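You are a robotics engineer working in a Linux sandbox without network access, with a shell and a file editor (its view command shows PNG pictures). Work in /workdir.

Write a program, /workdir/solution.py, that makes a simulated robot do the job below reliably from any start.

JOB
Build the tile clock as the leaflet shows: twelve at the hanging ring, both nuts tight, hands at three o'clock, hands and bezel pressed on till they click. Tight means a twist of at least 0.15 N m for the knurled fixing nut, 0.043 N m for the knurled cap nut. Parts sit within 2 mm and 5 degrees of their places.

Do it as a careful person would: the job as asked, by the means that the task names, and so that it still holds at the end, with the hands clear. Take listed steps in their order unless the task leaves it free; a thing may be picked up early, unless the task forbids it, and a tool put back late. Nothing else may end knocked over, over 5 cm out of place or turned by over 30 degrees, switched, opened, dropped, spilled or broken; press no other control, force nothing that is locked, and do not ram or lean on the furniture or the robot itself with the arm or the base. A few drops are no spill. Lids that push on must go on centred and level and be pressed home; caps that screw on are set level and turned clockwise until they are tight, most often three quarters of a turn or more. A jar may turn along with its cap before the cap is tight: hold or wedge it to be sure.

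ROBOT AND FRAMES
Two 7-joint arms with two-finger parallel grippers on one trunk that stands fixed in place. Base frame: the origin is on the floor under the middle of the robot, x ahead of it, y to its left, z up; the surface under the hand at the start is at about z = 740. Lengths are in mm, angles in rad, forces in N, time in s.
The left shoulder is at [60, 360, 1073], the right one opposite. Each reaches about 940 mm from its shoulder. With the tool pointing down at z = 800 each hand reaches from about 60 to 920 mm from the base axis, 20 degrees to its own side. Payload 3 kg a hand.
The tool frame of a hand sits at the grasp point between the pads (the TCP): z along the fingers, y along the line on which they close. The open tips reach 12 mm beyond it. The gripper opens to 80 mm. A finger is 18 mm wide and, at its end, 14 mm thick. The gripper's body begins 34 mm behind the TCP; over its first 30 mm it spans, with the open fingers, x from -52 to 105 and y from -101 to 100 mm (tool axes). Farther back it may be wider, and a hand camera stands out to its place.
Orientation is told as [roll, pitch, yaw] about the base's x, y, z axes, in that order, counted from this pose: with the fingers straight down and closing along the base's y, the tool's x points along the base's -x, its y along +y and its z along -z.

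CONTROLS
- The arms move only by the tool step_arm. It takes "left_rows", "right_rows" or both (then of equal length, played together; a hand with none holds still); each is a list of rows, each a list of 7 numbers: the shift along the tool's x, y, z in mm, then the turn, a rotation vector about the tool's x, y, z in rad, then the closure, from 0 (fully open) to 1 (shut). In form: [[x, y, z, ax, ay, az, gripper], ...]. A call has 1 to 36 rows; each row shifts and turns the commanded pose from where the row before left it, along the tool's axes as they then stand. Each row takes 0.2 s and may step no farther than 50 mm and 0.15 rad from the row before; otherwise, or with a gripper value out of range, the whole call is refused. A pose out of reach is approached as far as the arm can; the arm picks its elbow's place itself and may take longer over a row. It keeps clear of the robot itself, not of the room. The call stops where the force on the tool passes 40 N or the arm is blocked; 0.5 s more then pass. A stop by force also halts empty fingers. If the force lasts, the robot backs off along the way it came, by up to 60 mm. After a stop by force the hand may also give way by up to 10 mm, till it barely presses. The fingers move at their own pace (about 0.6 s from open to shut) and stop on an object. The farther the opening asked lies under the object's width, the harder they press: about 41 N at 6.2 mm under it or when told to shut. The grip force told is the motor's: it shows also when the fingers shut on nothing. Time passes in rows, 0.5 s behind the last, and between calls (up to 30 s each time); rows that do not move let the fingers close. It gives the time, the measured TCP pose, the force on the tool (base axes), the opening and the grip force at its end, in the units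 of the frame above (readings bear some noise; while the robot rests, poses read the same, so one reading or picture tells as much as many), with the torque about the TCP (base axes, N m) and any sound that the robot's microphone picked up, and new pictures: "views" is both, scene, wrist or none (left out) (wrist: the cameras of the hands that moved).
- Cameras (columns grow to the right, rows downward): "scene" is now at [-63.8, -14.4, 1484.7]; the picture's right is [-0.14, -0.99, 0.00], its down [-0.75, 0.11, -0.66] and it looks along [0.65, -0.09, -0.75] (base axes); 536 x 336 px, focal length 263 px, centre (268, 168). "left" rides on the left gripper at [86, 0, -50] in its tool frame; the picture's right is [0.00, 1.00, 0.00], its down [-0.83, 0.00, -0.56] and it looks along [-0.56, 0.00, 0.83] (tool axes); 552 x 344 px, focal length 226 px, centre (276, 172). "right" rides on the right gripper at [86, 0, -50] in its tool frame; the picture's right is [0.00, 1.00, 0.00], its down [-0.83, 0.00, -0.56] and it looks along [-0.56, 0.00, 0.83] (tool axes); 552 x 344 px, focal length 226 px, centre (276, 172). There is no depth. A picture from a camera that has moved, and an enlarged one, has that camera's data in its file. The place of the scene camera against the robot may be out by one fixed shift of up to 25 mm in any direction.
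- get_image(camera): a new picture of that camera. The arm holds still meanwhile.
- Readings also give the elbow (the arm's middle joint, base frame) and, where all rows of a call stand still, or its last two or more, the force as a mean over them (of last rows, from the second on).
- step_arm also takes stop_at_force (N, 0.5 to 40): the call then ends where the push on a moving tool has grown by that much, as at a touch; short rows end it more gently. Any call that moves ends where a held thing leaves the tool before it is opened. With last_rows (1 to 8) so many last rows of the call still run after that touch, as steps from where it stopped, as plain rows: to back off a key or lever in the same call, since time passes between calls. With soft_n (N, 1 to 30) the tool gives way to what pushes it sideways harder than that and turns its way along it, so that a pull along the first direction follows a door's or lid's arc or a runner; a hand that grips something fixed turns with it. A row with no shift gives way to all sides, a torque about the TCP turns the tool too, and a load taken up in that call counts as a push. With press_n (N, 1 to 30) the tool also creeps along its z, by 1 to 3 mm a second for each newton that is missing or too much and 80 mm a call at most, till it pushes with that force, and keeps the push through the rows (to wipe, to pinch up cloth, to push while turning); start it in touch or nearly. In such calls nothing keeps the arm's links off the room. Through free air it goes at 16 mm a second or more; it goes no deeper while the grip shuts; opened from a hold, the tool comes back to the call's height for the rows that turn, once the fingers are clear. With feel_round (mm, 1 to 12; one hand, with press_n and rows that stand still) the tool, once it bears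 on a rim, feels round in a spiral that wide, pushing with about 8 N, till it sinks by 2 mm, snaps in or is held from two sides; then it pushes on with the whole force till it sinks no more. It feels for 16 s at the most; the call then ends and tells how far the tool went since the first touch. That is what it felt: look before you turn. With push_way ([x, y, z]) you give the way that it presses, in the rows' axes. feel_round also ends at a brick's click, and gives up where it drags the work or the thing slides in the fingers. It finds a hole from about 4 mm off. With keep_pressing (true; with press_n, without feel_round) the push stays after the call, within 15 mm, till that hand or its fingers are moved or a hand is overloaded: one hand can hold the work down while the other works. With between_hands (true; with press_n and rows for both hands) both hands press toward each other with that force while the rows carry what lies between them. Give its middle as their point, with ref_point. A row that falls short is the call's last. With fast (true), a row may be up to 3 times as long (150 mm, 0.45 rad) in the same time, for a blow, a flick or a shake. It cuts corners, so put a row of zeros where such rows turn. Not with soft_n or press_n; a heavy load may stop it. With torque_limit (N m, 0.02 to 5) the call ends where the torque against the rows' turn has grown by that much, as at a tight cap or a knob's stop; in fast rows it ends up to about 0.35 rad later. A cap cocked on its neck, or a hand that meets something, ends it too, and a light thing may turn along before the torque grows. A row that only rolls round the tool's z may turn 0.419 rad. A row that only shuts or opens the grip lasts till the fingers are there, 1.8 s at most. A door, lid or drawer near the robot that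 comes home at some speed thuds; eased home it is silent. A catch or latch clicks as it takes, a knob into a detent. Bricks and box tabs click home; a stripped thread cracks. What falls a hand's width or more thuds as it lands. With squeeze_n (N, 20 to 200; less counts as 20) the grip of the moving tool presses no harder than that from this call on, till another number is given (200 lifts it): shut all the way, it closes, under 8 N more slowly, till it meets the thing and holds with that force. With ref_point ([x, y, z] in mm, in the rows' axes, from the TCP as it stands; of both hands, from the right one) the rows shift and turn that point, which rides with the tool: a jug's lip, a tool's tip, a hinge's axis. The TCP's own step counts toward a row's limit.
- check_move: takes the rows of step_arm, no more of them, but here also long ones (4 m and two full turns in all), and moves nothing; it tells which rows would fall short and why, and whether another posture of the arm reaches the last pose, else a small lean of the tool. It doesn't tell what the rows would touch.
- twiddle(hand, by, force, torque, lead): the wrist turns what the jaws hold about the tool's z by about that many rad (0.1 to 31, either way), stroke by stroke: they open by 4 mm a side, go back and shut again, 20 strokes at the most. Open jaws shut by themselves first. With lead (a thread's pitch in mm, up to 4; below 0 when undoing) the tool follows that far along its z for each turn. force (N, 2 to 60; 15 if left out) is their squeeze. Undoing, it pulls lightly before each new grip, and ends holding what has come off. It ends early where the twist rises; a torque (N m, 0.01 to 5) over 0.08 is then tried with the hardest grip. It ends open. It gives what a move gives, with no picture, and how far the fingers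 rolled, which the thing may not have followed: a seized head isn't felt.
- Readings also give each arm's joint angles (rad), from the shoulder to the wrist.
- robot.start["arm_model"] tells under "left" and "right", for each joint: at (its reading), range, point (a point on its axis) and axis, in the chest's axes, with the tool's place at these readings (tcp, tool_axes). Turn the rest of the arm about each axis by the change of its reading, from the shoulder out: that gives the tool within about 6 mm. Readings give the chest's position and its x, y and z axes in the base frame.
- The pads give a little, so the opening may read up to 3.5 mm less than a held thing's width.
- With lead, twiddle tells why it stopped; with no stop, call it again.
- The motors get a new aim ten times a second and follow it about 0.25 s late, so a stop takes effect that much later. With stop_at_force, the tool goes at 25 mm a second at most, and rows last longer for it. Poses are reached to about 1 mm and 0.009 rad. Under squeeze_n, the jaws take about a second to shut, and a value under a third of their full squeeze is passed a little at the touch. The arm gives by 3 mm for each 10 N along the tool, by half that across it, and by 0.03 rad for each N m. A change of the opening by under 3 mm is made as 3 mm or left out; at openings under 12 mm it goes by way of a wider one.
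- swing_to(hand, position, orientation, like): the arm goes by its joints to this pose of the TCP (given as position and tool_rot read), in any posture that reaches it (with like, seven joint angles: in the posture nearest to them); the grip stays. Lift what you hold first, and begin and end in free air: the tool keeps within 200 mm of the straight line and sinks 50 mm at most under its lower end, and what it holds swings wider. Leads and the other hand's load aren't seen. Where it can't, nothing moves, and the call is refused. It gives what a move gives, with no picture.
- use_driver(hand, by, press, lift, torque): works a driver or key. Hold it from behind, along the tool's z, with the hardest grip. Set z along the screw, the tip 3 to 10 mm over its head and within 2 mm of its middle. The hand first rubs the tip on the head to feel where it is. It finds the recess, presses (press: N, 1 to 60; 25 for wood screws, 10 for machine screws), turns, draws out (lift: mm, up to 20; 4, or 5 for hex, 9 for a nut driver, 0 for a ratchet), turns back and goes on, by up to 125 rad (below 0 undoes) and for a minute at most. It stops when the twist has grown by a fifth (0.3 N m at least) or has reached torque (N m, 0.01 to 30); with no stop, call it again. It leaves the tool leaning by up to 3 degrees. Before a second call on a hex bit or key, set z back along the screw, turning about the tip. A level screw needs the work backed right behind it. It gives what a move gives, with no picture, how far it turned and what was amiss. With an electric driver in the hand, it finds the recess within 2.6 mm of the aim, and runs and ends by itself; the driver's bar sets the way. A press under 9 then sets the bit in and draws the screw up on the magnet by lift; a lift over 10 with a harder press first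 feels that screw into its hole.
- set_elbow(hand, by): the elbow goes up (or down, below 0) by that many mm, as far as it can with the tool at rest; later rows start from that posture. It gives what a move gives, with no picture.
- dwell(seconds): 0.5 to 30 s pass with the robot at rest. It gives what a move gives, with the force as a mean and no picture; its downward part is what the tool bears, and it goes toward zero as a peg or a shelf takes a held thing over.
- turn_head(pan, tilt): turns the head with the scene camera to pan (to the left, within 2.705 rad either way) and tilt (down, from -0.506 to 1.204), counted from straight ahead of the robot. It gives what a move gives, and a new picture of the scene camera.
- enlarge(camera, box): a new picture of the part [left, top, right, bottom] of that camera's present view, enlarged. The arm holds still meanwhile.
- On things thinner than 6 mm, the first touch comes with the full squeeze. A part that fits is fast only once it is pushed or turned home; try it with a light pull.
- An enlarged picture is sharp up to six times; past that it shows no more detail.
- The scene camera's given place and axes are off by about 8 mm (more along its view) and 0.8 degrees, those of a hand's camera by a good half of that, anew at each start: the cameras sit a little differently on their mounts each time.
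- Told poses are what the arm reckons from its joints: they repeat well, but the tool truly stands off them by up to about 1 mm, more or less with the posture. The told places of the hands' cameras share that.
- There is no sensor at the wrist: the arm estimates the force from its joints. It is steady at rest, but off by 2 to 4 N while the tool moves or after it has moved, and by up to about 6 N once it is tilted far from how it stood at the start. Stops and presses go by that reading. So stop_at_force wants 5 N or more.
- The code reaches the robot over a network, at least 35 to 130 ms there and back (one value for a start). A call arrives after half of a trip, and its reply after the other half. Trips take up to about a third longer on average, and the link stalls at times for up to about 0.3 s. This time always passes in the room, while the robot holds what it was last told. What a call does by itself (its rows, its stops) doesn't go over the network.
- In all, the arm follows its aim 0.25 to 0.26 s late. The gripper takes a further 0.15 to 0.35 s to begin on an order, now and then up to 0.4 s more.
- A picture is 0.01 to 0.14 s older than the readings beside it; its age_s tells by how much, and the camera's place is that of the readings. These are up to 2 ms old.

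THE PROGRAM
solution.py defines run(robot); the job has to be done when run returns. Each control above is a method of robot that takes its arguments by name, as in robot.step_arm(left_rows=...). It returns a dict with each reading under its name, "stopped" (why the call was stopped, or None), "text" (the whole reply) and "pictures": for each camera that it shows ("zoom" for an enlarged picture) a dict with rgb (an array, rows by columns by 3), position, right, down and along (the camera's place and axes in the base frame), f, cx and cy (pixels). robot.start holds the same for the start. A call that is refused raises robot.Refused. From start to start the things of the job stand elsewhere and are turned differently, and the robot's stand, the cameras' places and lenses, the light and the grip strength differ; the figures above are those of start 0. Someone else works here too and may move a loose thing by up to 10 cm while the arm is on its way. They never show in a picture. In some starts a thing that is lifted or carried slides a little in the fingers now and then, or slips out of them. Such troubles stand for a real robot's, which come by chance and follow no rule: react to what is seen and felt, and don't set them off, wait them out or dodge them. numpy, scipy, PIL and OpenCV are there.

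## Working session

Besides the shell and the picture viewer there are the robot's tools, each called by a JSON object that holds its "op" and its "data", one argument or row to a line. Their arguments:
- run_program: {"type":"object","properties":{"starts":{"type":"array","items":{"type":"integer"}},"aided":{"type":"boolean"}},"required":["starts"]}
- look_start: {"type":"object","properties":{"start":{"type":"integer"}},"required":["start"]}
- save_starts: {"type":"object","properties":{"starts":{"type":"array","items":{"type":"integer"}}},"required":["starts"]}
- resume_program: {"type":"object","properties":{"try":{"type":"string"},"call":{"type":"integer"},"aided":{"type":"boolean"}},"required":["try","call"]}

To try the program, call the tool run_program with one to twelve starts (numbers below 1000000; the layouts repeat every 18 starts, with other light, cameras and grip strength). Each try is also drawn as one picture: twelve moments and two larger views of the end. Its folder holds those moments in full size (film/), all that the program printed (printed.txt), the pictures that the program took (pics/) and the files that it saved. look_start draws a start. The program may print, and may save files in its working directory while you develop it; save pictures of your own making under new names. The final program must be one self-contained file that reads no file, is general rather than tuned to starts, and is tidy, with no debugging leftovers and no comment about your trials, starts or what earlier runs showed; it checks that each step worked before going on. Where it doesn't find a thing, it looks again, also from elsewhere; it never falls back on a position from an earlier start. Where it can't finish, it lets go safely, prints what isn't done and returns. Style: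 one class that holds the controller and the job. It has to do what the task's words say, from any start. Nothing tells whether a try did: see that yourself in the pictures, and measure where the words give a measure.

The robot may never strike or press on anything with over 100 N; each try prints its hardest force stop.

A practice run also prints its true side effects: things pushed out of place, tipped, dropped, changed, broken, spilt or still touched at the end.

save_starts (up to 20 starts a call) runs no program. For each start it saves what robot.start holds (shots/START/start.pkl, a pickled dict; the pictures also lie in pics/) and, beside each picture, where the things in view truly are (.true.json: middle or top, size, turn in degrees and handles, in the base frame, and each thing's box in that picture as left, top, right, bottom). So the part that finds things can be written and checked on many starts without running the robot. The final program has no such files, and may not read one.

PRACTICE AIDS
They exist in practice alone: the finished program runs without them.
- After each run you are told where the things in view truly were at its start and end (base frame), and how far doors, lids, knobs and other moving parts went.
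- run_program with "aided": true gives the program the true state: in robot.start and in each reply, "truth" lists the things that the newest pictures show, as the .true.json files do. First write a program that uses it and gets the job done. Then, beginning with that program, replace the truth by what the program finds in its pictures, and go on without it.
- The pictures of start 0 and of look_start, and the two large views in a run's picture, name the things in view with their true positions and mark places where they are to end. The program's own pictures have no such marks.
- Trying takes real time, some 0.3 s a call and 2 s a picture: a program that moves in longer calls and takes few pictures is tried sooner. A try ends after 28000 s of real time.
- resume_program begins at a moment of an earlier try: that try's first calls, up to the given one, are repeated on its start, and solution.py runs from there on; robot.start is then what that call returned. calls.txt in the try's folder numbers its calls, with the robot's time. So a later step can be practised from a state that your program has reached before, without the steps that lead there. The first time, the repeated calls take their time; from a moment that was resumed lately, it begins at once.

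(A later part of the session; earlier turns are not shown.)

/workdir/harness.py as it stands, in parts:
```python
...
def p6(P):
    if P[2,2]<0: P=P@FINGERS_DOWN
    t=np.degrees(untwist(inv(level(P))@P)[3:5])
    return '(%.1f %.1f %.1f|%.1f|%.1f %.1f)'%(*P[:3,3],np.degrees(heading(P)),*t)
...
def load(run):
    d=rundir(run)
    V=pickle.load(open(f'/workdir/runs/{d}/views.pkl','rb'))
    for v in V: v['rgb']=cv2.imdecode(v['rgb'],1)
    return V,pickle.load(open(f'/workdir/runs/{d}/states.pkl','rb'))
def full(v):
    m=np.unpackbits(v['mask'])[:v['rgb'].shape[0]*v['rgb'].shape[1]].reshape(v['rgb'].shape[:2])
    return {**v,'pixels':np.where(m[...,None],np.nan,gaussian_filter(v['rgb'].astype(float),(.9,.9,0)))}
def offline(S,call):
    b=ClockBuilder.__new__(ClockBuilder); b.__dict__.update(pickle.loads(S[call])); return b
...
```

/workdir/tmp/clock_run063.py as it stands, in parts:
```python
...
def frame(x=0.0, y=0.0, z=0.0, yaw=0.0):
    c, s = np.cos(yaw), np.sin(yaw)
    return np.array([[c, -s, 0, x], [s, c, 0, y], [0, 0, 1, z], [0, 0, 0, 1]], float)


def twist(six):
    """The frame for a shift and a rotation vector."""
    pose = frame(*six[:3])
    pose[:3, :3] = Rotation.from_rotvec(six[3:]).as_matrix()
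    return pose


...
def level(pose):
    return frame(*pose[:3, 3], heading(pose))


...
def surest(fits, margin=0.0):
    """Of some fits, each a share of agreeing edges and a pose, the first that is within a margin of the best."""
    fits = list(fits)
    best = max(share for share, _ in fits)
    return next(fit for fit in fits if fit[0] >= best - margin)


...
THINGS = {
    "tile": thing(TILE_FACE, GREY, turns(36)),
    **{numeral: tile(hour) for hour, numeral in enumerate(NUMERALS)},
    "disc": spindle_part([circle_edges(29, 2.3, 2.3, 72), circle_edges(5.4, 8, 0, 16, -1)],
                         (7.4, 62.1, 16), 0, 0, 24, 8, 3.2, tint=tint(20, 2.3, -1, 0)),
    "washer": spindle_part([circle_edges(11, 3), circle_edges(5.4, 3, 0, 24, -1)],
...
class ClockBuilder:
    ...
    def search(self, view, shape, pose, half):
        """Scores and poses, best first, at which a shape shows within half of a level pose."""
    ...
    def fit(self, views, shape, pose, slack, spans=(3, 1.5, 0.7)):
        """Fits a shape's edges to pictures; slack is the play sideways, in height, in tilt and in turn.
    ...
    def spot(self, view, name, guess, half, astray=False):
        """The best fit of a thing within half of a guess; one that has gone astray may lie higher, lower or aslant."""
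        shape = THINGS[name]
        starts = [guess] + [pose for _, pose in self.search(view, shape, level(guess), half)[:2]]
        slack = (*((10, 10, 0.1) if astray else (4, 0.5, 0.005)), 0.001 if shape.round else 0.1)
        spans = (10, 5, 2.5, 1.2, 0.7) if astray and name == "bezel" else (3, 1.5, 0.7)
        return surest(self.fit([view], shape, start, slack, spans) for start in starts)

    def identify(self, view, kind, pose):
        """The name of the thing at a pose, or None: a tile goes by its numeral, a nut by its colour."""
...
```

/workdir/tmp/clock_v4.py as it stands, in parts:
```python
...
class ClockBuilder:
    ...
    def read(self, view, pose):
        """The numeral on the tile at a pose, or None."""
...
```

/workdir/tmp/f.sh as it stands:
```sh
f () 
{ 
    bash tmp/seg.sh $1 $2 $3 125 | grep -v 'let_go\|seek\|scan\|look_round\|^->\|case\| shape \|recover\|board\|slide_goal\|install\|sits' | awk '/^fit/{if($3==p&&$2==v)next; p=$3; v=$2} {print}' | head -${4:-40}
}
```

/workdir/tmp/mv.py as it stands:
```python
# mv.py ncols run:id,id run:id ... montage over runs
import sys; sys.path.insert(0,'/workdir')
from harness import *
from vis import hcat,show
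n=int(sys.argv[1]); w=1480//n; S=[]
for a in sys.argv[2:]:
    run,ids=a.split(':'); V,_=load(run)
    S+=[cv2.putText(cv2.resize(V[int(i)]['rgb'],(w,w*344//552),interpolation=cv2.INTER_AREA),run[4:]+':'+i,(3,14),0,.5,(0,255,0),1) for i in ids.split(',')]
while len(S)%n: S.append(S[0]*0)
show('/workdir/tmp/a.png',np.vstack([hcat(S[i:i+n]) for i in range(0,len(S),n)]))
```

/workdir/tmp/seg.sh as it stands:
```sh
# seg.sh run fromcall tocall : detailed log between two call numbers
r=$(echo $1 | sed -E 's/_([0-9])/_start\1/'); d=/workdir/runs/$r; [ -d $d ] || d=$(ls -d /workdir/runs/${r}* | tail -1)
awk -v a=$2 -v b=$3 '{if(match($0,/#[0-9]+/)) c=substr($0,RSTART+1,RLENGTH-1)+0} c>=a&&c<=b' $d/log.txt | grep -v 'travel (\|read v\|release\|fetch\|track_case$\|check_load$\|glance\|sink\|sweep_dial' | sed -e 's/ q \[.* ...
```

```bash
cd /workdir && awk '/ fetch washer$/{p=1} / fetch fixing nut$/{p=0} p' runs/064_start67/log.txt > tmp/w.txt; wc -l tmp/w.txt; head -52 tmp/w.txt | grep -v "travel\|track_case" | cut -c1-170; echo ...; tail -45 tmp/w.txt | grep -v "travel\|track_case" | cut -c1-150
```

```text
1410 tmp/w.txt
  #533 t686 r715 L fetch washer
   plan 1.05 left (0.0 0.0 11.5|-0.0|0.0 0.0)
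   #533 t686 r715 L pick washer (0.0 0.0 11.5|-0.0|0.0 0.0)
    #537 t692 r718 L glance washer
      fit [v158] washer 0.90 (607.9 334.0 756.4|-7.8|0.1 -0.2) d (0.1 1.6 -0.3|0.0|-0.0 0.1)
      fit [v158] washer 0.90 (607.9 334.0 756.4|-7.8|-0.0 0.1) d (0.1 0.4 -0.3|0.0|-0.0 0.1)
     identify v158 washer
    lower (607.9 334.0 783.9|-7.8|0.0 0.0) -> 0.72
    fit [v158 v159] washer 0.62 (607.8 333.9 756.7|-7.8|0.1 -0.1) d (-0.1 -0.1 0.4|0.0|-0.0 0.0)
    fit [v158 v159] washer 0.74 (607.0 334.0 757.5|-7.8|0.0 0.8) d (-0.8 -0.2 1.2|0.0|-0.1 1.0)
    lower (607.0 334.0 769.0|-7.8|0.0 0.0) -> -0.34
    settle (607.1 334.3 769.7|-7.9|0.1 -0.2) err [0.05 0.34 0.66] q [ 0.05  0.55 -0.    2.2  -0.    0.39 -0.09]
    held (-0.0 0.0 -12.1|0.1|-0.1 0.2) w 20.90 26.30
   #546 t701 r726 L offer (0.0 0.0 8.0|-90.0|0.0 0.0)
    #546 t701 r726 L convey (571.6 -118.6 782.5|-83.7|0.1 -0.2)
     fit [v160] shape 0.91 (571.8 -118.6 762.5|6.5|-0.0 0.0) d (0.2 -0.1 -0.7|0.1|-0.0 0.0)
    #548 t708 r734 L check_load
     fit [v161] washer 0.72 (572.8 -118.2 808.8|-83.5|0.1 0.1) d (0.2 -0.2 0.1|-0.0|0.1 0.4)
     fit [v161] washer 0.35 (573.2 -117.9 805.3|-83.5|-0.0 -0.2) d (0.0 0.2 -0.3|0.0|-0.0 0.1)
     fit [v161] washer 0.42 (573.0 -117.9 801.8|-83.5|0.0 -0.6) d (-0.0 -0.0 -0.8|0.0|0.0 -0.3)
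     fit [v161] washer 0.35 (572.7 -117.9 810.4|-83.4|1.3 -4.7) d (-0.1 -0.3 1.7|0.0|1.3 -4.4)
     fit [v161] washer 0.40 (573.3 -117.5 805.8|-83.5|-1.8 1.2) d (-0.5 0.3 1.2|0.0|-1.8 1.5)
     held (0.1 -0.2 -11.9|0.1|0.0 0.6) w 20.90 25.60
    lower (572.0 -118.3 795.9|-83.7|-0.0 -0.6) -> 0.50
    settle (571.9 -118.4 796.4|-83.5|-0.3 -0.5) err [-0.07 -0.08  0.5 ] q [ 0.49  0.86  0.3   1.55 -0.32  0.78 -0.53]
    #550 t710 r736 L sink 16.01
      #551 step_arm {'stop_at_force': 7} (572.0 -118.4 794.6|-83.5|-0.3 -0.5) F [-1.6, 0.0, 1.9] w 20.90 | row 3 (left hand): the force on the tool changed by as much as 
     lower (571.9 -118.4 780.4|-83.5|-0.3 -0.5) -> 14.21
      #552 step_arm {'stop_at_force': 9} (571.8 -117.8 791.8|-83.5|-0.3 -0.5) F [0.0, 0.3, -0.4] w 20.90 | row 3 (left hand): the force on the tool changed by as much as 
     lower (572.0 -118.4 780.4|-83.5|-0.3 -0.5) -> 11.41
      #553 step_arm {'stop_at_force': 9} (572.1 -118.0 791.1|-83.5|-0.3 -0.5) F [0.9, -1.8, 0.2] w 20.90 | row 3 (left hand): the force on the tool changed by as much as 
     lower (571.8 -117.8 780.4|-83.5|-0.3 -0.5) -> 10.71
    #553 t714 r740 L check_load
     fit [v162] washer 0.41 (571.7 -118.3 778.9|-83.4|-0.4 0.4) d (0.0 -0.1 -0.3|-0.0|0.0 0.2)
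     fit [v162] washer 0.60 (571.8 -118.3 774.9|-83.4|-0.4 0.4) d (0.1 -0.0 -1.2|0.0|-0.0 0.2)
     fit [v162] washer 0.54 (572.0 -118.3 775.0|-83.4|-0.3 0.2) d (0.1 0.2 1.8|-0.0|0.1 0.1)
     held (0.2 -0.2 -16.2|0.1|-0.0 0.8) w 20.90 26.30
   #554 t714 r741 L release
  #555 t715 r743 L confirm washer 0
   #555 t715 r743 L measure washer 0.40
     fit [v163] shape 0.92 (571.6 -118.4 762.8|6.4|-0.0 -0.0) d (-0.1 0.2 -0.4|-0.0|-0.0 -0.0)
    fit [v164] washer 0.36 (571.7 -118.3 770.0|6.4|-0.1 -0.0) d (0.1 0.1 -0.8|-0.0|-0.1 -0.0)
    fit [v164] washer 0.29 (571.7 -118.4 772.6|6.4|-0.1 0.0) d (0.0 0.0 -1.1|0.0|-0.1 0.0)
    fit [v164] washer 0.36 (571.6 -118.5 776.3|6.4|0.1 -0.1) d (-0.0 -0.1 -0.5|0.0|0.1 -0.1)
    fit [v164] washer 0.33 (571.7 -118.4 780.7|6.4|-0.2 -0.0) d (0.0 -0.0 0.9|-0.0|-0.2 -0.0)
    fit [v164] washer 0.35 (571.6 -118.5 781.9|6.4|0.1 -0.1) d (-0.0 -0.0 -0.9|0.0|0.1 -0.1)
    identify v164 None
    identify v164 washer
    identify v164 washer
...
      fit [v394] washer 0.64 (622.4 -42.3 777.7|-0.6|33.4 1.4) d (0.5 0.4 -0.4|0.0|-0.0 0.1)
      fit [v394] washer 0.29 (621.4 -47.9 777.7|-0.6|0.0 0.0) d (0.8 -0.2 -0.2|-0.0|0.0 0.0)
     identify v394 washer
    lower (622.3 -48.7 803.3|63.7|15.6 -29.5) -> 0.09
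    fit [v394 v395] washer 0.47 (622.5 -42.3 777.9|-0.6|33.3 1.4) d (0.1 0.2 0.1|-0.0|-0.1 -0.0)
    fit [v394 v395] washer 0.56 (622.2 -43.0 778.1|-0.5|31.2 1.4) d (-0.2 -0.3 0.7|0.0|-2.2 0.0)
    lower (622.4 -48.6 787.5|63.7|15.6 -29.5) -> 1.47
    settle (622.9 -48.4 787.9|63.7|15.1 -29.3) err [0.47 0.21 0.37] q [-0.03  0.76  0.51  1.95  0.6   0.35 -1.27]
    held (-0.9 0.0 -12.0|-60.1|0.4 0.1) w 20.50 26.10
   #980 t1120 r1135 R offer (0.0 0.0 8.0|-0.0|0.0 0.0)
    #980 t1120 r1135 R convey (622.0 -42.8 783.1|61.8|-0.3 0.3)
     fit [v396] shape 0.86 (621.5 -44.0 762.8|1.8|0.0 0.0) d (-0.0 -0.3 -0.2|0.1|0.0 0.0)
    #982 t1122 r1137 R check_load
     fit [v397] washer 0.51 (622.3 -43.6 808.9|1.3|-0.3 0.3) d (-0.0 0.2 0.8|0.0|-0.4 0.1)
     fit [v397] washer 0.46 (622.2 -43.7 804.8|1.3|0.0 0.2) d (-0.1 0.1 -0.2|-0.0|-0.1 -0.0)
     fit [v397] washer 0.36 (622.5 -43.8 801.5|1.3|-0.0 0.3) d (0.1 -0.1 -0.6|0.0|-0.1 0.1)
     fit [v397] washer 0.37 (622.6 -43.4 810.1|1.4|5.3 -3.0) d (0.3 0.4 2.0|0.1|5.2 -3.3)
     fit [v397] washer 0.45 (622.9 -44.1 805.3|1.4|-1.4 2.6) d (0.5 -0.4 1.2|0.0|-1.5 2.4)
     held (-0.8 0.1 -11.2|-60.1|-0.0 0.2) w 20.50 26.30
    lower (622.0 -43.4 795.5|61.9|-0.1 -0.1) -> -0.51
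    settle (621.8 -43.1 796.1|62.4|0.1 -0.2) err [-0.17  0.26  0.59] q [ 0.52  0.69 -0.01  1.83  0.02  0.63 -0.59]
    #986 t1126 r1141 R sink 16.08
      #987 step_arm {'stop_at_force': 7} (622.1 -42.9 784.2|62.4|0.1 -0.2) F [0.1, 1.3, 0.3] w 20.50 | row 4 (right hand): the force on the tool chang
     lower (621.8 -43.1 780.0|62.4|0.1 -0.2) -> 4.18
     lower (622.1 -42.9 780.0|62.4|0.1 -0.2) -> 4.08
   #988 t1128 r1144 R release
  #989 t1130 r1146 R confirm washer 0
   #989 t1130 r1146 R measure washer 0.40
     fit [v398] shape 0.85 (622.0 -44.2 762.8|1.7|-0.0 0.0) d (0.5 -0.2 -0.3|-0.1|-0.0 0.0)
    fit [v399] washer 0.86 (621.8 -44.0 770.5|1.7|0.1 -0.1) d (-0.2 0.1 -0.3|0.0|0.1 -0.1)
    fit [v399] washer 0.86 (621.7 -44.1 770.7|1.7|0.0 -0.1) d (-0.3 0.1 -3.1|0.0|0.0 -0.1)
    fit [v399] washer 0.21 (622.1 -44.0 778.4|1.7|-0.1 0.1) d (0.1 0.2 1.6|0.0|-0.1 0.1)
    fit [v399] washer 0.21 (622.2 -44.2 778.7|1.7|-0.0 0.1) d (0.1 -0.1 -1.0|0.0|-0.0 0.1)
    fit [v399] washer 0.24 (621.8 -44.1 781.8|1.7|0.1 -0.1) d (-0.2 0.0 -1.0|0.0|0.1 -0.1)
    identify v399 washer
    identify v399 washer
    identify v399 washer
    identify v399 washer
    identify v399 None
    -> True
   sits washer True (-0.2 0.1 -0.3|0.0|0.1 -0.1)
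 #992 t1131 r1147 R install fixing nut
  sits fixing nut False (45.0 369.8 -19.9|-9.4|0.1 -0.2)
```

```bash
cd /workdir && python3 tmp/mv.py 3 064_67:162,164,166,394,395,399; sed -n 53,400p tmp/w.txt | grep -v "travel\|track_case\| fit \|identify" | cut -c1-150 | head -50
```

```text
    -> False
   !! confirm the washer does not sit right (572.1 -117.8 838.6|-83.5|-0.3 -0.5) [0.478, 0.78, 0.325, 1.571, -0.295, 0.836, -0.545] 
washer: the washer does not sit right
 #558 t717 r744 L recover washer
  #558 t717 r744 L let_go
  #560 t720 r746 L seek board
   #560 t720 r746 L look_round board (607.6 332.4 739.2|-7.8|0.1 -0.3) False
    #565 t726 r751 L scan [board] False None
     #566 t726 r751 L recognise board (608.0 335.0 739.2|-8.6|0.0 0.0) False
      -> [board (607.9 333.2 739.7|-7.7|0.0 -0.2)]
     -> []
    #567 t726 r752 L pinpoint board
     -> True
    -> True
  #567 t726 r752 L seek case
   #567 t726 r752 L look_round case (571.6 -118.4 739.2|6.4|0.0 0.0) False
    #573 t735 r759 R scan [case] False None
     #574 t735 r759 R recognise case (572.5 -118.0 763.0|-0.0|0.0 0.0) False
      -> [case (571.1 -118.3 762.5|6.1|0.0 0.0)]
     -> []
    #575 t735 r761 R pinpoint case
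     -> True
    -> True
  #576 t738 r762 R measure washer 0.50
   -> False
  #578 t738 r763 R seek washer
   #578 t738 r763 R look_round washer (571.8 -118.3 739.0|-83.4|-0.3 0.3) True
    #580 t740 r765 R scan [washer] True (571.8 -118.3 739.0|-83.4|-0.3 0.3)
     #581 t740 r765 R recognise washer (658.2 -114.7 784.0|-0.0|0.0 0.0) True
      -> [None (656.3 -116.2 783.8|0.2|-9.2 2.2)]
     #582 t740 r766 R recognise washer (607.8 -118.3 784.0|-0.0|0.0 0.0) True
      -> [None (606.5 -118.5 784.9|0.1|-4.2 3.7)]
     #583 t740 r766 R recognise washer (598.2 -95.5 784.0|-0.0|0.0 0.0) True
      -> [None (598.1 -94.9 785.8|-0.0|1.1 0.7)]
     #584 t740 r767 R recognise washer (574.2 -168.7 769.0|-0.0|0.0 0.0) True
      -> [None (573.9 -168.5 770.2|0.1|2.0 -5.7)]
     -> [washer]
    #586 t744 r769 R scan [washer] True (571.8 -118.3 739.0|-83.4|-0.3 0.3)
     #587 t744 r770 R recognise washer (678.6 -126.7 784.0|-0.0|0.0 0.0) True
      -> [None (676.9 -128.5 785.3|0.2|-12.0 1.9)]
     #588 t744 r770 R recognise washer (585.0 -121.9 739.0|-0.0|0.0 0.0) True
      -> [None (585.3 -124.9 742.6|-0.0|0.8 0.2)]
     #589 t744 r771 R recognise washer (570.6 -83.5 784.0|-0.0|0.0 0.0) True
      -> [None (570.0 -81.5 783.5|-0.0|-1.6 -1.7)]
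     #590 t744 r771 R recognise washer (549.0 -91.9 784.0|-0.0|0.0 0.0) True
      -> [None (551.8 -101.6 796.7|-0.2|-4.7 -4.6)]
     -> [washer]
    #592 t749 r775 R scan [washer] True (571.8 -118.3 739.0|-83.4|-0.3 0.3)
     #593 t749 r775 R recognise washer (658.2 -93.1 784.0|-0.0|0.0 0.0) True
      -> [None (662.3 -94.2 778.1|-0.3|7.1 4.8)]
```

View /workdir/tmp/a.png

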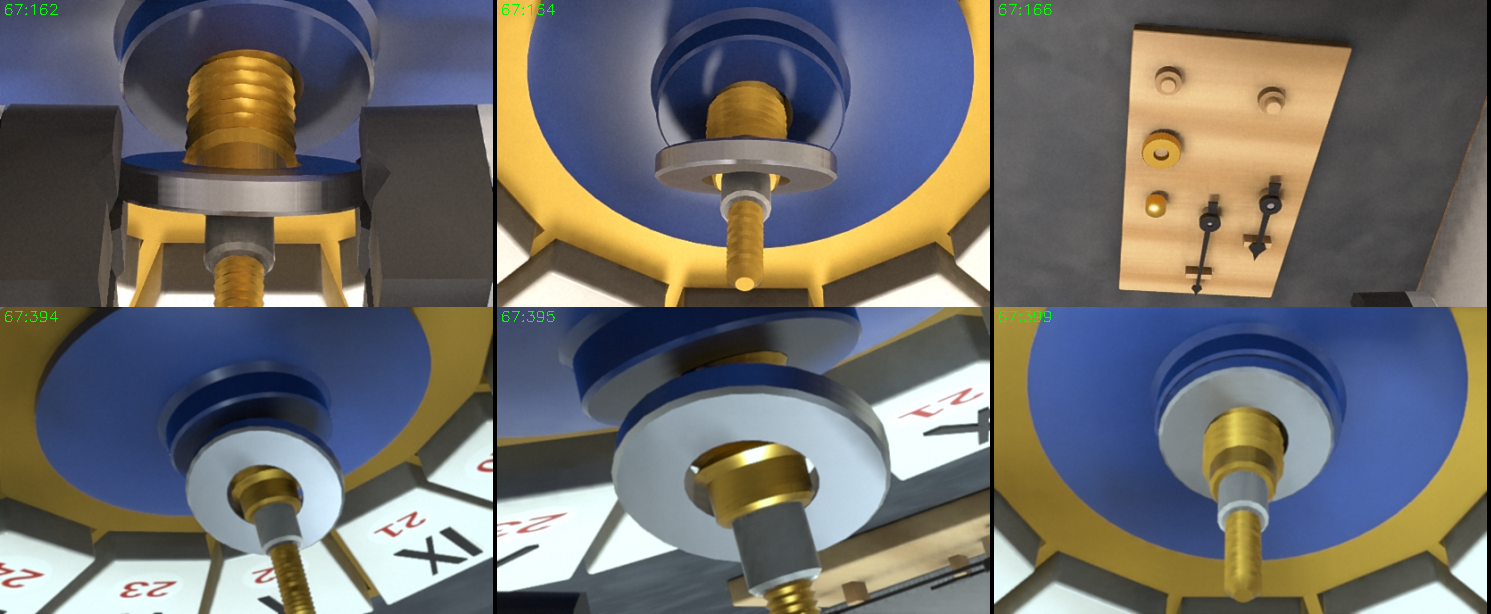

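```bash
cd /workdir && sed -n '/    def search(/,/    def match/p;/    def fit(/,/    def landmark/p;/    def recognise(/,/    def calibrate/p' clock.py; grep -n "^ATTEMPTS" clock.py; grep -n " -> \[washer (" tmp/w.txt | head; grep -n "seek washer\|nowhere\|draw_case_from\|slide case" tmp/w.txt | cut -c1-120
```

```text
    def search(self, view, shape, pose, half):
        """Scores and poses, best first, at which a shape shows within half of a level pose."""
        edges, grain = shape.edges, shape.grain
        size = int(norm(edges[:, :2], axis=1).max() / grain) + 2
        xs, ys = (np.arange(-n, n + 1) * grain for n in np.ceil(np.broadcast_to(half, 2) / grain) + size)
        plane = np.dstack([*np.meshgrid(xs, ys), np.full((len(ys), len(xs)), np.median(edges[:, 2]))])
        plan = self.sample(view, shape.colour, self.project(view, carry(pose, plane)))
        dy, dx = np.nan_to_num(np.gradient(plan, axis=(1, 2)))
        power = min(len(plan), 2)
        field = np.sum((-dx - 1j * dy) ** power, 0) / np.sum(dx * dx + dy * dy + 16, 0) ** (power / 2)
        field = cv2.GaussianBlur(np.dstack([field.real, field.imag]).astype(np.float32), (0, 0), 0.8)
        scores = []
        for yaw in shape.yaws:
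            turned = moved(frame(yaw=yaw), edges)
            normals = (turned[:, 3] + 1j * turned[:, 4]) ** power / len(edges)
            columns, rows = np.rint(turned[:, :2] / grain).astype(int).T + size
            pattern = np.zeros((2 * size + 1, 2 * size + 1, 2), np.float32)
            np.add.at(pattern, (rows, columns), np.c_[normals.real, normals.imag])
            scores.append(cv2.matchTemplate(field, pattern, cv2.TM_CCORR))
        best, which = np.max(scores, 0), np.argmax(scores, 0)
        peaks = zip(*np.nonzero((best == maximum_filter(best, size)) & (best > 0.2)))
        return [(best[r, c], pose @ frame(xs[c + size], ys[r + size], 0, shape.yaws[which[r, c]]))
                for r, c in sorted(peaks, key=lambda peak: -best[peak])]

    def match(self, view, shape, pose, span):
    def fit(self, views, shape, pose, slack, spans=(3, 1.5, 0.7)):
        """Fits a shape's edges to pictures; slack is the play sideways, in height, in tilt and in turn.

        Gives the share of the edges in sight that agree, in the worst of the pictures, and the pose.
        """
        slack = np.array(slack, float)[[0, 0, 1, 2, 2, 3]]
        change = np.zeros(6)
        for span in spans:
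            pairs = [(view, self.match(view, shape, pose @ twist(change * slack), span)) for view in views]

            def misses(x):
                return np.concatenate([self.misses(view, pose @ twist(x * slack), matched) for view, matched in pairs])

            weight = 4 / np.sqrt(16 + len(misses(change)))
            change = least_squares(lambda x: np.r_[weight * self.softened(misses(x), 0.05 + span / 8), x],
                                   change, max_nfev=15).x
        pose = pose @ twist(change * slack)
        return min(np.sum(np.abs(self.misses(view, pose, matched)) < 0.25 + 0.7 / matched.scale)
                   / max(matched.shown, len(shape.edges) / 4) for view, matched in pairs), pose

    def spot(self, view, name, guess, half, astray=False):
        """The best fit of a thing within half of a guess; one that has gone astray may lie higher, lower or aslant."""
        shape = THINGS[name]
        starts = [guess] + [pose for _, pose in self.search(view, shape, level(guess), half)[:2]]
        slack = (*((10, 10, 0.1) if astray else (4, 0.5, 0.005)), 0.001 if shape.round else 0.1)
        spans = (10, 5, 2.5, 1.2, 0.7) if astray and name == "bezel" else (3, 1.5, 0.7)
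        return surest(self.fit([view], shape, start, slack, spans) for start in starts)

    def identify(self, view, kind, pose):
        """The name of the thing at a pose, or None: a tile goes by its numeral, a nut by its colour."""
        if kind in ("tile", *NUMERALS):
            face = self.sample(view, GREY, self.project(view, carry(pose, FACE_POINTS)))[0]
            if np.isnan(face).any() or face.std() < 3:
                return None
            likeness = {numeral: -np.corrcoef(face, THINGS[numeral].ink)[0, 1] for numeral in NUMERALS}
            numeral = max(likeness, key=likeness.get)
            return numeral if likeness[numeral] > 0.7 else None
        if kind in POINTERS:
            return max(POINTERS, key=lambda name: self.fit([view], THINGS[name], pose, (1, 1, 0.01, 0.02), (1.5, 0.7))[0])
        if hasattr(THINGS[kind], "tint"):
            expected = THINGS[kind].tint
            red, _, blue = self.sample(view, COLOUR, self.project(view, carry(pose, expected.points)))
            shades = ((red - blue) / (red + blue + 1))[red < 245]
            if len(shades) > 30 and not expected.least < np.median(shades) < expected.most:
                return None
        return kind

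    # ---------------------------------------------------------------- finding things

    def landmark(self):
    def recognise(self, kind, guess, astray):
        """Takes a closer look at a likely spot; gives the name of the thing there, or None, and its pose."""
        view = self.look_at(kind, guess, 30 if kind == "case" else 15)
        share, pose = self.spot_case(view, guess) if kind == "case" else self.spot(view, kind, guess, 10, astray)
        sure = share > (0.68 if kind == "bezel" else 0.55 if astray else 0.5)
        return self.identify(view, kind, pose) if sure else None, pose

    def scan(self, wanted, astray=False, near=None):
        """Seeks things in one picture, a wide one or one enlarged round a place; gives those that are still wanted."""
        view, wanted = self.look() if near is None else self.look(near[None, :3, 3], 160), list(wanted)
        middle = frame(*(view["tool"] if near is None else near)[:2, 3], self.table)
        half = 1.25 * (view["tool"][2, 3] - self.table) if near is None else 110
        kinds = {name: "tile" if name in NUMERALS else name for name in wanted}
        for kind in dict.fromkeys(kinds.values()):
            shape = THINGS[self.landmark() if kind == "case" else kind]
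            if hasattr(shape, "zone"):
                for score, pose in self.search(view, shape, at_height(shape.zone[0], self.table), shape.zone[1])[:1]:
                    if score > 0.75:
                        self.places[kind] = pose
                        wanted.remove(kind)
                continue
            floors = [DIAL_HEIGHT] if kind == "case" else [0, 15, 30, 45] if astray else [0]
            guesses = [(score - (0 if near is None else apart(guess, near) / 600), guess) for floor in floors
                       for score, guess in self.search(view, shape, frame(z=floor) @ middle, half)]
            alike = NUMERALS if kind == "tile" else ON_BOARD if kind in ON_BOARD else ()
            known = [pose for name, pose in self.everything().items() if name in alike and name not in wanted]
            chances = 4 if astray else 2
            for _, guess in sorted(guesses, key=lambda found: -found[0]):
                if not chances or kind not in [kinds[name] for name in wanted]:
                    break
                if all(self.off_sight(view, guess[:3, 3], pose[:3, 3]) > 8 for pose in known):
                    name, pose = self.recognise(kind, guess, astray)
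                    known.append(guess)
                    if name in wanted:
                        self.note(name, pose)
                        wanted.remove(name)
                    else:
                        chances -= 1
        return wanted

    @staticmethod
    def off_sight(view, target, point):
        """How far a point lies from the line of sight to a target."""
        sight = target - view["eye"][:3, 3]
        return norm(np.cross(point - target, sight)) / norm(sight)

    def find(self, wanted, astray=False):
        """Seeks things from one station after another; gives those that were not found."""
        for hand, x, y in STATIONS:
            if wanted:
                self.use(hand)
                self.travel(upright(x, y, self.table + OVERVIEW))
                wanted = self.scan(wanted, astray)
        return wanted

    def viewpoint(self, middle, turn, lean, back, above):
        """A tool pose with the camera on a thing, drawn back to where the arm reaches it and has room."""
        yaw = self.bearing(self.hand, middle) + turn * SIDE[self.hand]
        pose = upright(0, 0, 0, yaw, lean)
        pose[:3, 3] = middle[:3, 3] + carry(frame(yaw=yaw), (-back, 0, above)) - carry(pose, CAMERA_MOUNT[:3, 3])
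        homeward = frame(*carry(frame(yaw=self.bearing(self.hand, middle)), (-10, 0, 3)))
        obstacles = self.obstacles()
        for _ in range(40):
            if self.reach(self.hand, pose) < 10 or self.clearance(pose, 80, obstacles) < 15:
                pose = homeward @ pose
        return pose

    def pinpoint(self, name):
        """Measures a stray part from two sides, as one picture tells little of its height; tells whether they agree."""
        if name not in STEPS or name == "bezel":
            return True
        part, pose, views = THINGS[name], self.places[name], []
        self.use(self.nearer_hand(pose))
        for turn in np.array([0.7, -0.7]) + (0, -0.9, 0.7)[self.attempt % 3]:
            self.travel(self.viewpoint(pose, turn, 0, 85, 140))
            views.append(self.look_at(name, pose, 20))
        pose = self.spot(views[0], name, pose, 15, astray=True)[1]
        sight = views[0]["eye"][:3, 3] - pose[:3, 3]
        leans = [level(pose) @ twist([0, 0, 0, *lean, 0]) for lean in ((0.4, 0), (-0.4, 0), (0, 0.4), (0, -0.4))]
        starts = [frame(*sight * rise / sight[2]) @ start for start in (pose, *leans) for rise in range(-12, 13, 4)]
        share, pose = surest(self.fit(views, part, start, (3, 3, 0.15, 0.001 if part.round else 0.1)) for start in starts)
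        if share > 0.5:
            self.note(name, pose)
        return share > 0.5

    def look_round(self, name, place, closely):
        """Seeks a thing from three sides of a place, beginning with another side each time; tells whether it is found."""
        self.use(self.nearer_hand(place))
        self.jaws(80)
        for turn, above in np.roll(((0, 260), (-1.5, 220), (1.2, 220)), 1 - self.attempt, axis=0):
            self.travel(self.viewpoint(place, turn, 0, 0.5 * above, above))
            if not self.scan([name], name in STEPS, place if closely else None) and self.pinpoint(name):
                return True
        return False

    def seek(self, name):
        """Finds a thing afresh: round where it was last seen, then from all stations.

        A part that has fallen by the case may lean on it or hide behind it, so the case is drawn away from there.
        """
        if name in self.places:
            last = at_height(self.places[name], self.table)
            if name in STEPS and self.look_round(name, last, True):
                return
            if name in STEPS and self.draw_case_from(name) and self.look_round(name, last, True):
                return
            if self.look_round(name, last, False):
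                return
        if self.find([name], name in STEPS) or not self.pinpoint(name):
            raise RuntimeError(f"the {name} is nowhere to be seen")

    def calibrate(self):
271:ATTEMPTS = 10
375:      -> [washer (547.6 -187.2 762.6|-0.2|4.8 5.6)]
685:      -> [washer (966.1 -83.4 737.7|0.1|-2.9 2.8)]
782:      -> [washer (980.3 -48.9 739.6|-0.0|-1.2 -4.8)]
874:      -> [washer (717.7 -65.6 794.8|0.0|-0.6 0.1)]
922:      -> [washer (712.4 -87.2 800.7|0.0|1.4 -0.1)]
1123:      -> [washer (547.4 -134.8 776.6|-0.6|6.1 11.1)]
1315:      -> [washer (622.5 -41.1 775.0|-0.1|22.5 0.7)]
108:  #578 t738 r763 R seek washer
168:   #597 t749 r777 R draw_case_from washer
421:   !! seek the washer is nowhere to be seen (546.8 -186.4 852.8|111.0|0.2 0.0) [0.276, 0.286, 0.063, 2.34, -0.037, 0
422:washer: the washer is nowhere to be seen
459:  #699 t845 r873 R seek washer
520:   #718 t857 r887 R draw_case_from washer
521:    #718 t857 r887 R slide_goal case <function ClockBuilder.draw_case_from.<locals>.strain at 0x7f9d6e13fc40> 90
523:    #718 t857 r887 R slide case (590.8 -71.7 762.7|6.1|0.0 0.0)
731:   !! seek the washer is nowhere to be seen (804.6 -133.9 879.5|17.0|0.0 0.0) [0.291, 0.981, 0.005, 1.042, -0.005, 1
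732:washer: the washer is nowhere to be seen
769:  #802 t947 r970 R seek washer
865:   #824 t965 r989 R draw_case_from washer
1168:   !! seek the washer is nowhere to be seen (547.4 -134.7 866.6|64.8|0.0 0.2) [0.403, 0.297, 0.03, 2.269, -0.017, 0
1169:washer: the washer is nowhere to be seen
1206:  #927 t1064 r1084 R seek washer
1266:   #946 t1077 r1097 R draw_case_from washer
1267:    #946 t1077 r1097 R slide_goal case <function ClockBuilder.draw_case_from.<locals>.strain at 0x7f9d6e1e6b60> 90
1269:    #946 t1077 r1097 R slide case (624.9 -41.0 762.5|3.1|0.0 0.0)
```

```bash
cd /workdir && cat > tmp/pk.py <<'EOF'
import re,sys,glob,collections
T=collections.defaultdict(list)
for d in sorted(sum([glob.glob('/workdir/runs/%s*'%p) for p in sys.argv[1:]],[])):
    L=open(d+'/log.txt').read().split('\n')
    idx=[i for i,l in enumerate(L) if re.search(r' [LR] pick ',l)]
    for i,j in zip(idx,idx[1:]+[len(L)]):
        seg=L[i:j]; name=re.search(r' pick (.*?) \(',seg[0])[1]
        e=next((k for k,l in enumerate(seg) if ' release' in l or '!!' in l),len(seg)); seg=seg[:e+1]
        f=[l for l in seg if re.search(r'fit \[v\d+ v\d+\]',l)][:2]
        if len(f)<2 or not any(' offer ' in l for l in seg): continue
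        s=[float(re.search(r' (\d\.\d\d) \(',l)[1]) for l in f]; p=[list(map(float,re.search(r'\((\S+) (\S+) ([^|]+)\|',l).groups())) for l in f]
        free=s[1]>s[0]+.1; feel=sum('feel_round' in l for l in seg)
        kind=name if name[0].islower() else 'tile'
        T[kind].append((free,feel,'!!' in seg[-1]))
        if free and kind!='bezel': print(d[-11:],name,s,[round(b-a,1) for a,b in zip(*p)],'feel',feel)
for k,v in T.items(): print(k,len(v),'free',sum(x[0] for x in v),'feel',sum(x[1]>0 for x in v),'feel&free',sum(x[0] and x[1]>0 for x in v),'fail',sum(x[2] for x in v))
EOF
python3 tmp/pk.py 061 064
```

```text
061_start42 fixing nut [0.68, 0.81] [-0.6, 0.0, 0.7] feel 0
061_start43 V [0.35, 0.77] [-1.0, 0.7, 1.3] feel 1
061_start44 III [0.33, 0.68] [0.2, 0.3, -0.9] feel 0
061_start44 IIII [0.2, 0.68] [1.1, 1.0, -2.3] feel 0
061_start44 cap nut [0.27, 0.46] [0.0, -0.2, 0.7] feel 0
061_start45 V [0.6, 0.78] [0.0, -0.2, 0.0] feel 0
061_start46 V [0.7, 0.83] [0.0, 0.1, 0.1] feel 0
061_start46 cap nut [0.42, 0.56] [0.1, 0.4, 0.6] feel 0
061_start47 washer [0.75, 0.93] [0.0, 0.0, 0.1] feel 0
061_start48 washer [0.54, 0.75] [0.7, 0.0, -1.0] feel 0
061_start49 XII [0.25, 0.71] [-0.5, 0.0, -1.2] feel 0
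061_start50 fixing nut [0.65, 0.76] [0.6, -0.2, -0.6] feel 0
061_start51 IX [0.33, 0.79] [0.4, 0.0, -1.0] feel 0
061_start51 I [0.59, 0.88] [0.2, -0.2, -0.3] feel 0
061_start51 V [0.65, 0.8] [0.3, 0.6, -0.6] feel 0
061_start52 III [0.4, 0.83] [-0.4, 0.2, -0.4] feel 0
061_start52 minute hand [0.74, 0.88] [1.8, 0.6, -1.8] feel 0
064_start55 III [0.56, 0.68] [-0.5, 0.2, -0.3] feel 1
064_start55 V [0.63, 0.87] [-0.1, 0.6, -0.5] feel 1
064_start56 hour hand [0.68, 0.83] [2.3, -0.8, -2.4] feel 1
064_start57 III [0.33, 0.83] [0.2, -0.6, -1.2] feel 0
064_start58 VI [0.54, 0.66] [-0.9, 0.2, -0.3] feel 0
064_start58 I [0.47, 0.74] [0.3, 0.1, 0.5] feel 0
064_start66 III [0.46, 0.72] [-0.2, 0.9, 1.2] feel 0
064_start66 V [0.48, 0.73] [-0.6, -0.3, 0.8] feel 0
064_start66 V [0.69, 0.91] [0.0, 0.1, -0.3] feel 0
064_start66 X [0.26, 0.68] [0.9, -0.4, -1.1] feel 0
064_start67 washer [0.62, 0.74] [-0.8, 0.1, 0.8] feel 0
064_start67 cap nut [0.31, 0.62] [-0.1, 0.6, 0.9] feel 0
064_start68 II [0.54, 0.67] [-0.4, 0.4, -0.3] feel 0
064_start68 cap nut [0.31, 0.46] [0.1, 0.4, 0.9] feel 0
064_start71 XII [0.01, 0.88] [0.2, 1.4, -2.2] feel 0
064_start71 III [0.02, 0.89] [0.1, 1.4, -2.3] feel 0
064_start71 VI [0.03, 0.88] [1.3, 0.2, -2.0] feel 2
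064_start71 I [0.67, 0.82] [-0.6, 0.3, -0.5] feel 2
064_start71 XI [0.01, 0.86] [-1.1, 0.8, -2.3] feel 2
tile 299 free 25 feel 31 feel&free 6 fail 13
disc 23 free 0 feel 0 feel&free 0 fail 0
washer 24 free 3 feel 0 feel&free 0 fail 0
fixing nut 23 free 2 feel 0 feel&free 0 fail 0
bezel 25 free 2 feel 1 feel&free 0 fail 1
hour hand 24 free 1 feel 16 feel&free 1 fail 1
minute hand 25 free 1 feel 15 feel&free 0 fail 2
cap nut 23 free 4 feel 1 feel&free 0 fail 0
```

```bash
cd /workdir && grep -n "pinpoint washer" -A4 tmp/w.txt | tail -6 | cut -c1-120; cat > tmp/pp.py <<'EOF'
import sys; sys.path.insert(0,'/workdir')
from harness import *
V,S=load('064_67')
views=[full(V[i]) for i in (392,393)]; b=offline(S,views[0]['call']); name='washer'; part=THINGS[name]
for lift in (0,4,8):
  for nm in ('washer','fixing nut'):
    part=THINGS[nm]
    pose=b.places['case']@frame(z=lift)@part.seat
    pose=b.spot(views[0],nm,pose,15,astray=True)[1]
    sight=views[0]['eye'][:3,3]-pose[:3,3]
    leans=[level(pose)@twist([0,0,0,*l,0]) for l in ((.4,0),(-.4,0),(0,.4),(0,-.4))]
    starts=[frame(*sight*r/sight[2])@s for s in (pose,*leans) for r in range(-12,13,4)]
    sh,p=surest(b.fit(views,part,s,(3,3,.15,.001)) for s in starts)
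    print(lift,nm,p6(pose),'%.2f'%sh,p6(p),[b.identify(v,nm,p) for v in views])
EOF
python3 tmp/pp.py
```

```text
--
1317:    #966 t1101 r1119 R pinpoint washer
1318-     travel (623.4 -40.5 864.8|40.9|-0.1 0.0) err [ 0.19 -0.02 -0.17] q [ 0.51  0.56  0.    1.83 -0.01  0.75 -0.19]
1319-     travel (621.9 -40.2 864.8|121.2|0.0 0.1) err [-0.04  0.08 -0.17] q [ 0.49  0.56  0.03  1.84 -0.02  0.75 -1.58]
1320-      fit [v392] washer 0.83 (622.6 -42.5 776.3|-0.4|30.0 2.8) d (0.1 -0.7 1.7|-0.1|7.6 2.0)
1321-      fit [v392] washer 0.57 (627.5 -39.7 765.1|0.0|9.1 -2.4) d (5.0 3.8 -9.9|0.2|9.1 -2.4)
0 washer (627.5 -39.5 764.6|1.9|10.2 -1.6) 0.83 (621.9 -43.0 777.8|1.8|32.5 1.6) ['washer', 'washer']
0 fixing nut (623.7 -43.0 770.1|1.9|3.9 -2.9) 0.40 (621.8 -44.0 773.9|1.9|6.6 0.0) [None, None]
4 washer (627.8 -39.4 763.9|1.9|8.3 -2.0) 0.85 (621.9 -43.0 777.8|1.8|32.4 1.6) ['washer', 'washer']
4 fixing nut (623.3 -43.3 771.0|1.8|3.8 -2.4) 0.42 (621.9 -42.4 773.0|1.8|19.1 0.1) [None, None]
8 washer (627.0 -40.0 766.3|2.0|12.6 -2.5) 0.83 (621.8 -43.0 777.9|1.9|32.7 1.5) ['washer', 'washer']
8 fixing nut (623.0 -43.5 771.6|1.8|4.0 -1.9) 0.40 (621.8 -44.0 773.9|1.9|6.4 0.2) [None, None]
```

```bash
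cd /workdir && . tmp/f.sh; for r in 59 67; do grep -B7 -m1 "^cap nut: " runs/064_start$r/log.txt | cut -c1-150; grep -A28 -m1 "^cap nut: " runs/064_start$r/log.txt | grep "\-> \[.* (" | cut -c1-120; done; echo; grep -B42 -m1 "^minute hand: " runs/064_start70/log.txt | grep -v "fit \[\|identify\|travel" | cut -c1-190;  grep -A130 -m1 "^minute hand: " runs/064_start70/log.txt | grep -v "fit \[\|identify\|travel" | cut -c1-150 | head -30
```

```text
      fit [v164] cap nut 0.33 (773.9 316.3 755.3|6.5|0.0 -0.0) d (-0.9 1.5 -0.0|-0.0|0.0 -0.0)
      fit [v164] cap nut 0.69 (774.3 302.5 754.9|6.5|-0.0 0.0) d (0.3 -0.2 -0.4|0.0|-0.0 0.0)
     identify v164 cap nut
    lower (774.3 302.5 785.4|-83.5|0.0 0.0) -> -1.19
    fit [v164 v165] cap nut 0.40 (774.2 302.4 754.9|6.5|-0.0 0.0) d (-0.1 -0.1 -0.0|0.0|-0.0 0.0)
    fit [v164 v165] cap nut 0.40 (774.2 302.2 754.8|6.5|-0.9 0.3) d (-0.1 -0.3 -0.1|0.0|-0.9 0.3)
    !! pick the cap nut is not where it was (774.1 301.7 784.2|-83.5|-0.1 0.0) [0.065, 0.902, 0.021, 1.454, -0.023, 0.787, -1.365] 
cap nut: the cap nut is not where it was
      -> [board (680.5 291.2 740.8|6.5|0.0 -0.2)]
      fit [v435] cap nut 0.30 (704.2 334.9 753.6|-7.7|0.0 0.0) d (0.8 -0.1 -0.0|0.0|0.0 0.0)
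      fit [v435] cap nut 0.75 (702.1 321.4 753.2|-7.7|-0.0 -0.0) d (-0.6 -0.7 -0.4|0.0|-0.0 -0.0)
     identify v435 cap nut
    lower (702.1 321.3 783.7|-97.7|0.0 0.0) -> 0.34
    fit [v435 v436] cap nut 0.40 (702.0 321.3 753.2|-7.7|0.0 -0.2) d (-0.1 -0.0 0.1|0.0|-0.0 0.0)
    fit [v435 v436] cap nut 0.46 (702.0 321.4 753.5|-7.7|-0.9 -0.1) d (-0.1 0.1 0.3|0.0|-1.0 0.2)
    !! pick the cap nut is not where it was (701.3 321.0 784.0|-97.7|-0.1 0.2) [0.066, 0.707, -0.005, 1.827, -0.002, 0.609, -1.642] 
cap nut: the cap nut is not where it was
      -> [board (607.9 333.2 739.7|-7.7|0.0 -0.2)]

     -> True
    sits minute hand False (0.0 -0.1 4.4|-2.9|-0.0 -0.2)
    !! confirm the minute hand does not sit right (633.7 -66.0 840.6|5.9|0.1 -0.0) [0.586, 0.791, 0.066, 1.496, -0.063, 0.857, 0.777] 
minute hand: the minute hand does not sit right
minute hand: the minute hand does not sit right
 #666 t1041 r1148 L recover minute hand
  #666 t1041 r1148 L let_go
  #668 t1046 r1150 L seek board
   #668 t1046 r1150 L look_round board (515.7 303.1 740.4|19.0|0.3 -0.2) False
    #672 t1053 r1153 L scan [board] False None
     #673 t1053 r1154 L recognise board (517.9 301.5 740.4|20.1|0.0 0.0) False
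      -> [board (515.2 302.9 741.2|18.9|0.1 -0.3)]
     -> []
    #674 t1053 r1154 L pinpoint board
     -> True
    -> True
  #674 t1053 r1154 L seek case
   #674 t1053 r1154 L look_round case (633.8 -65.9 740.4|6.1|0.0 0.0) False
    #679 t1060 r1158 R scan [case] False None
     #680 t1060 r1159 R recognise case (632.6 -65.2 763.6|-0.0|0.0 0.0) False
      -> [case (633.0 -64.6 762.9|6.1|0.0 0.0)]
     -> []
    #681 t1060 r1160 R pinpoint case
     -> True
    -> True
  #682 t1063 r1162 R measure minute hand 0.50
   #683 t1064 r1162 R track_case
```

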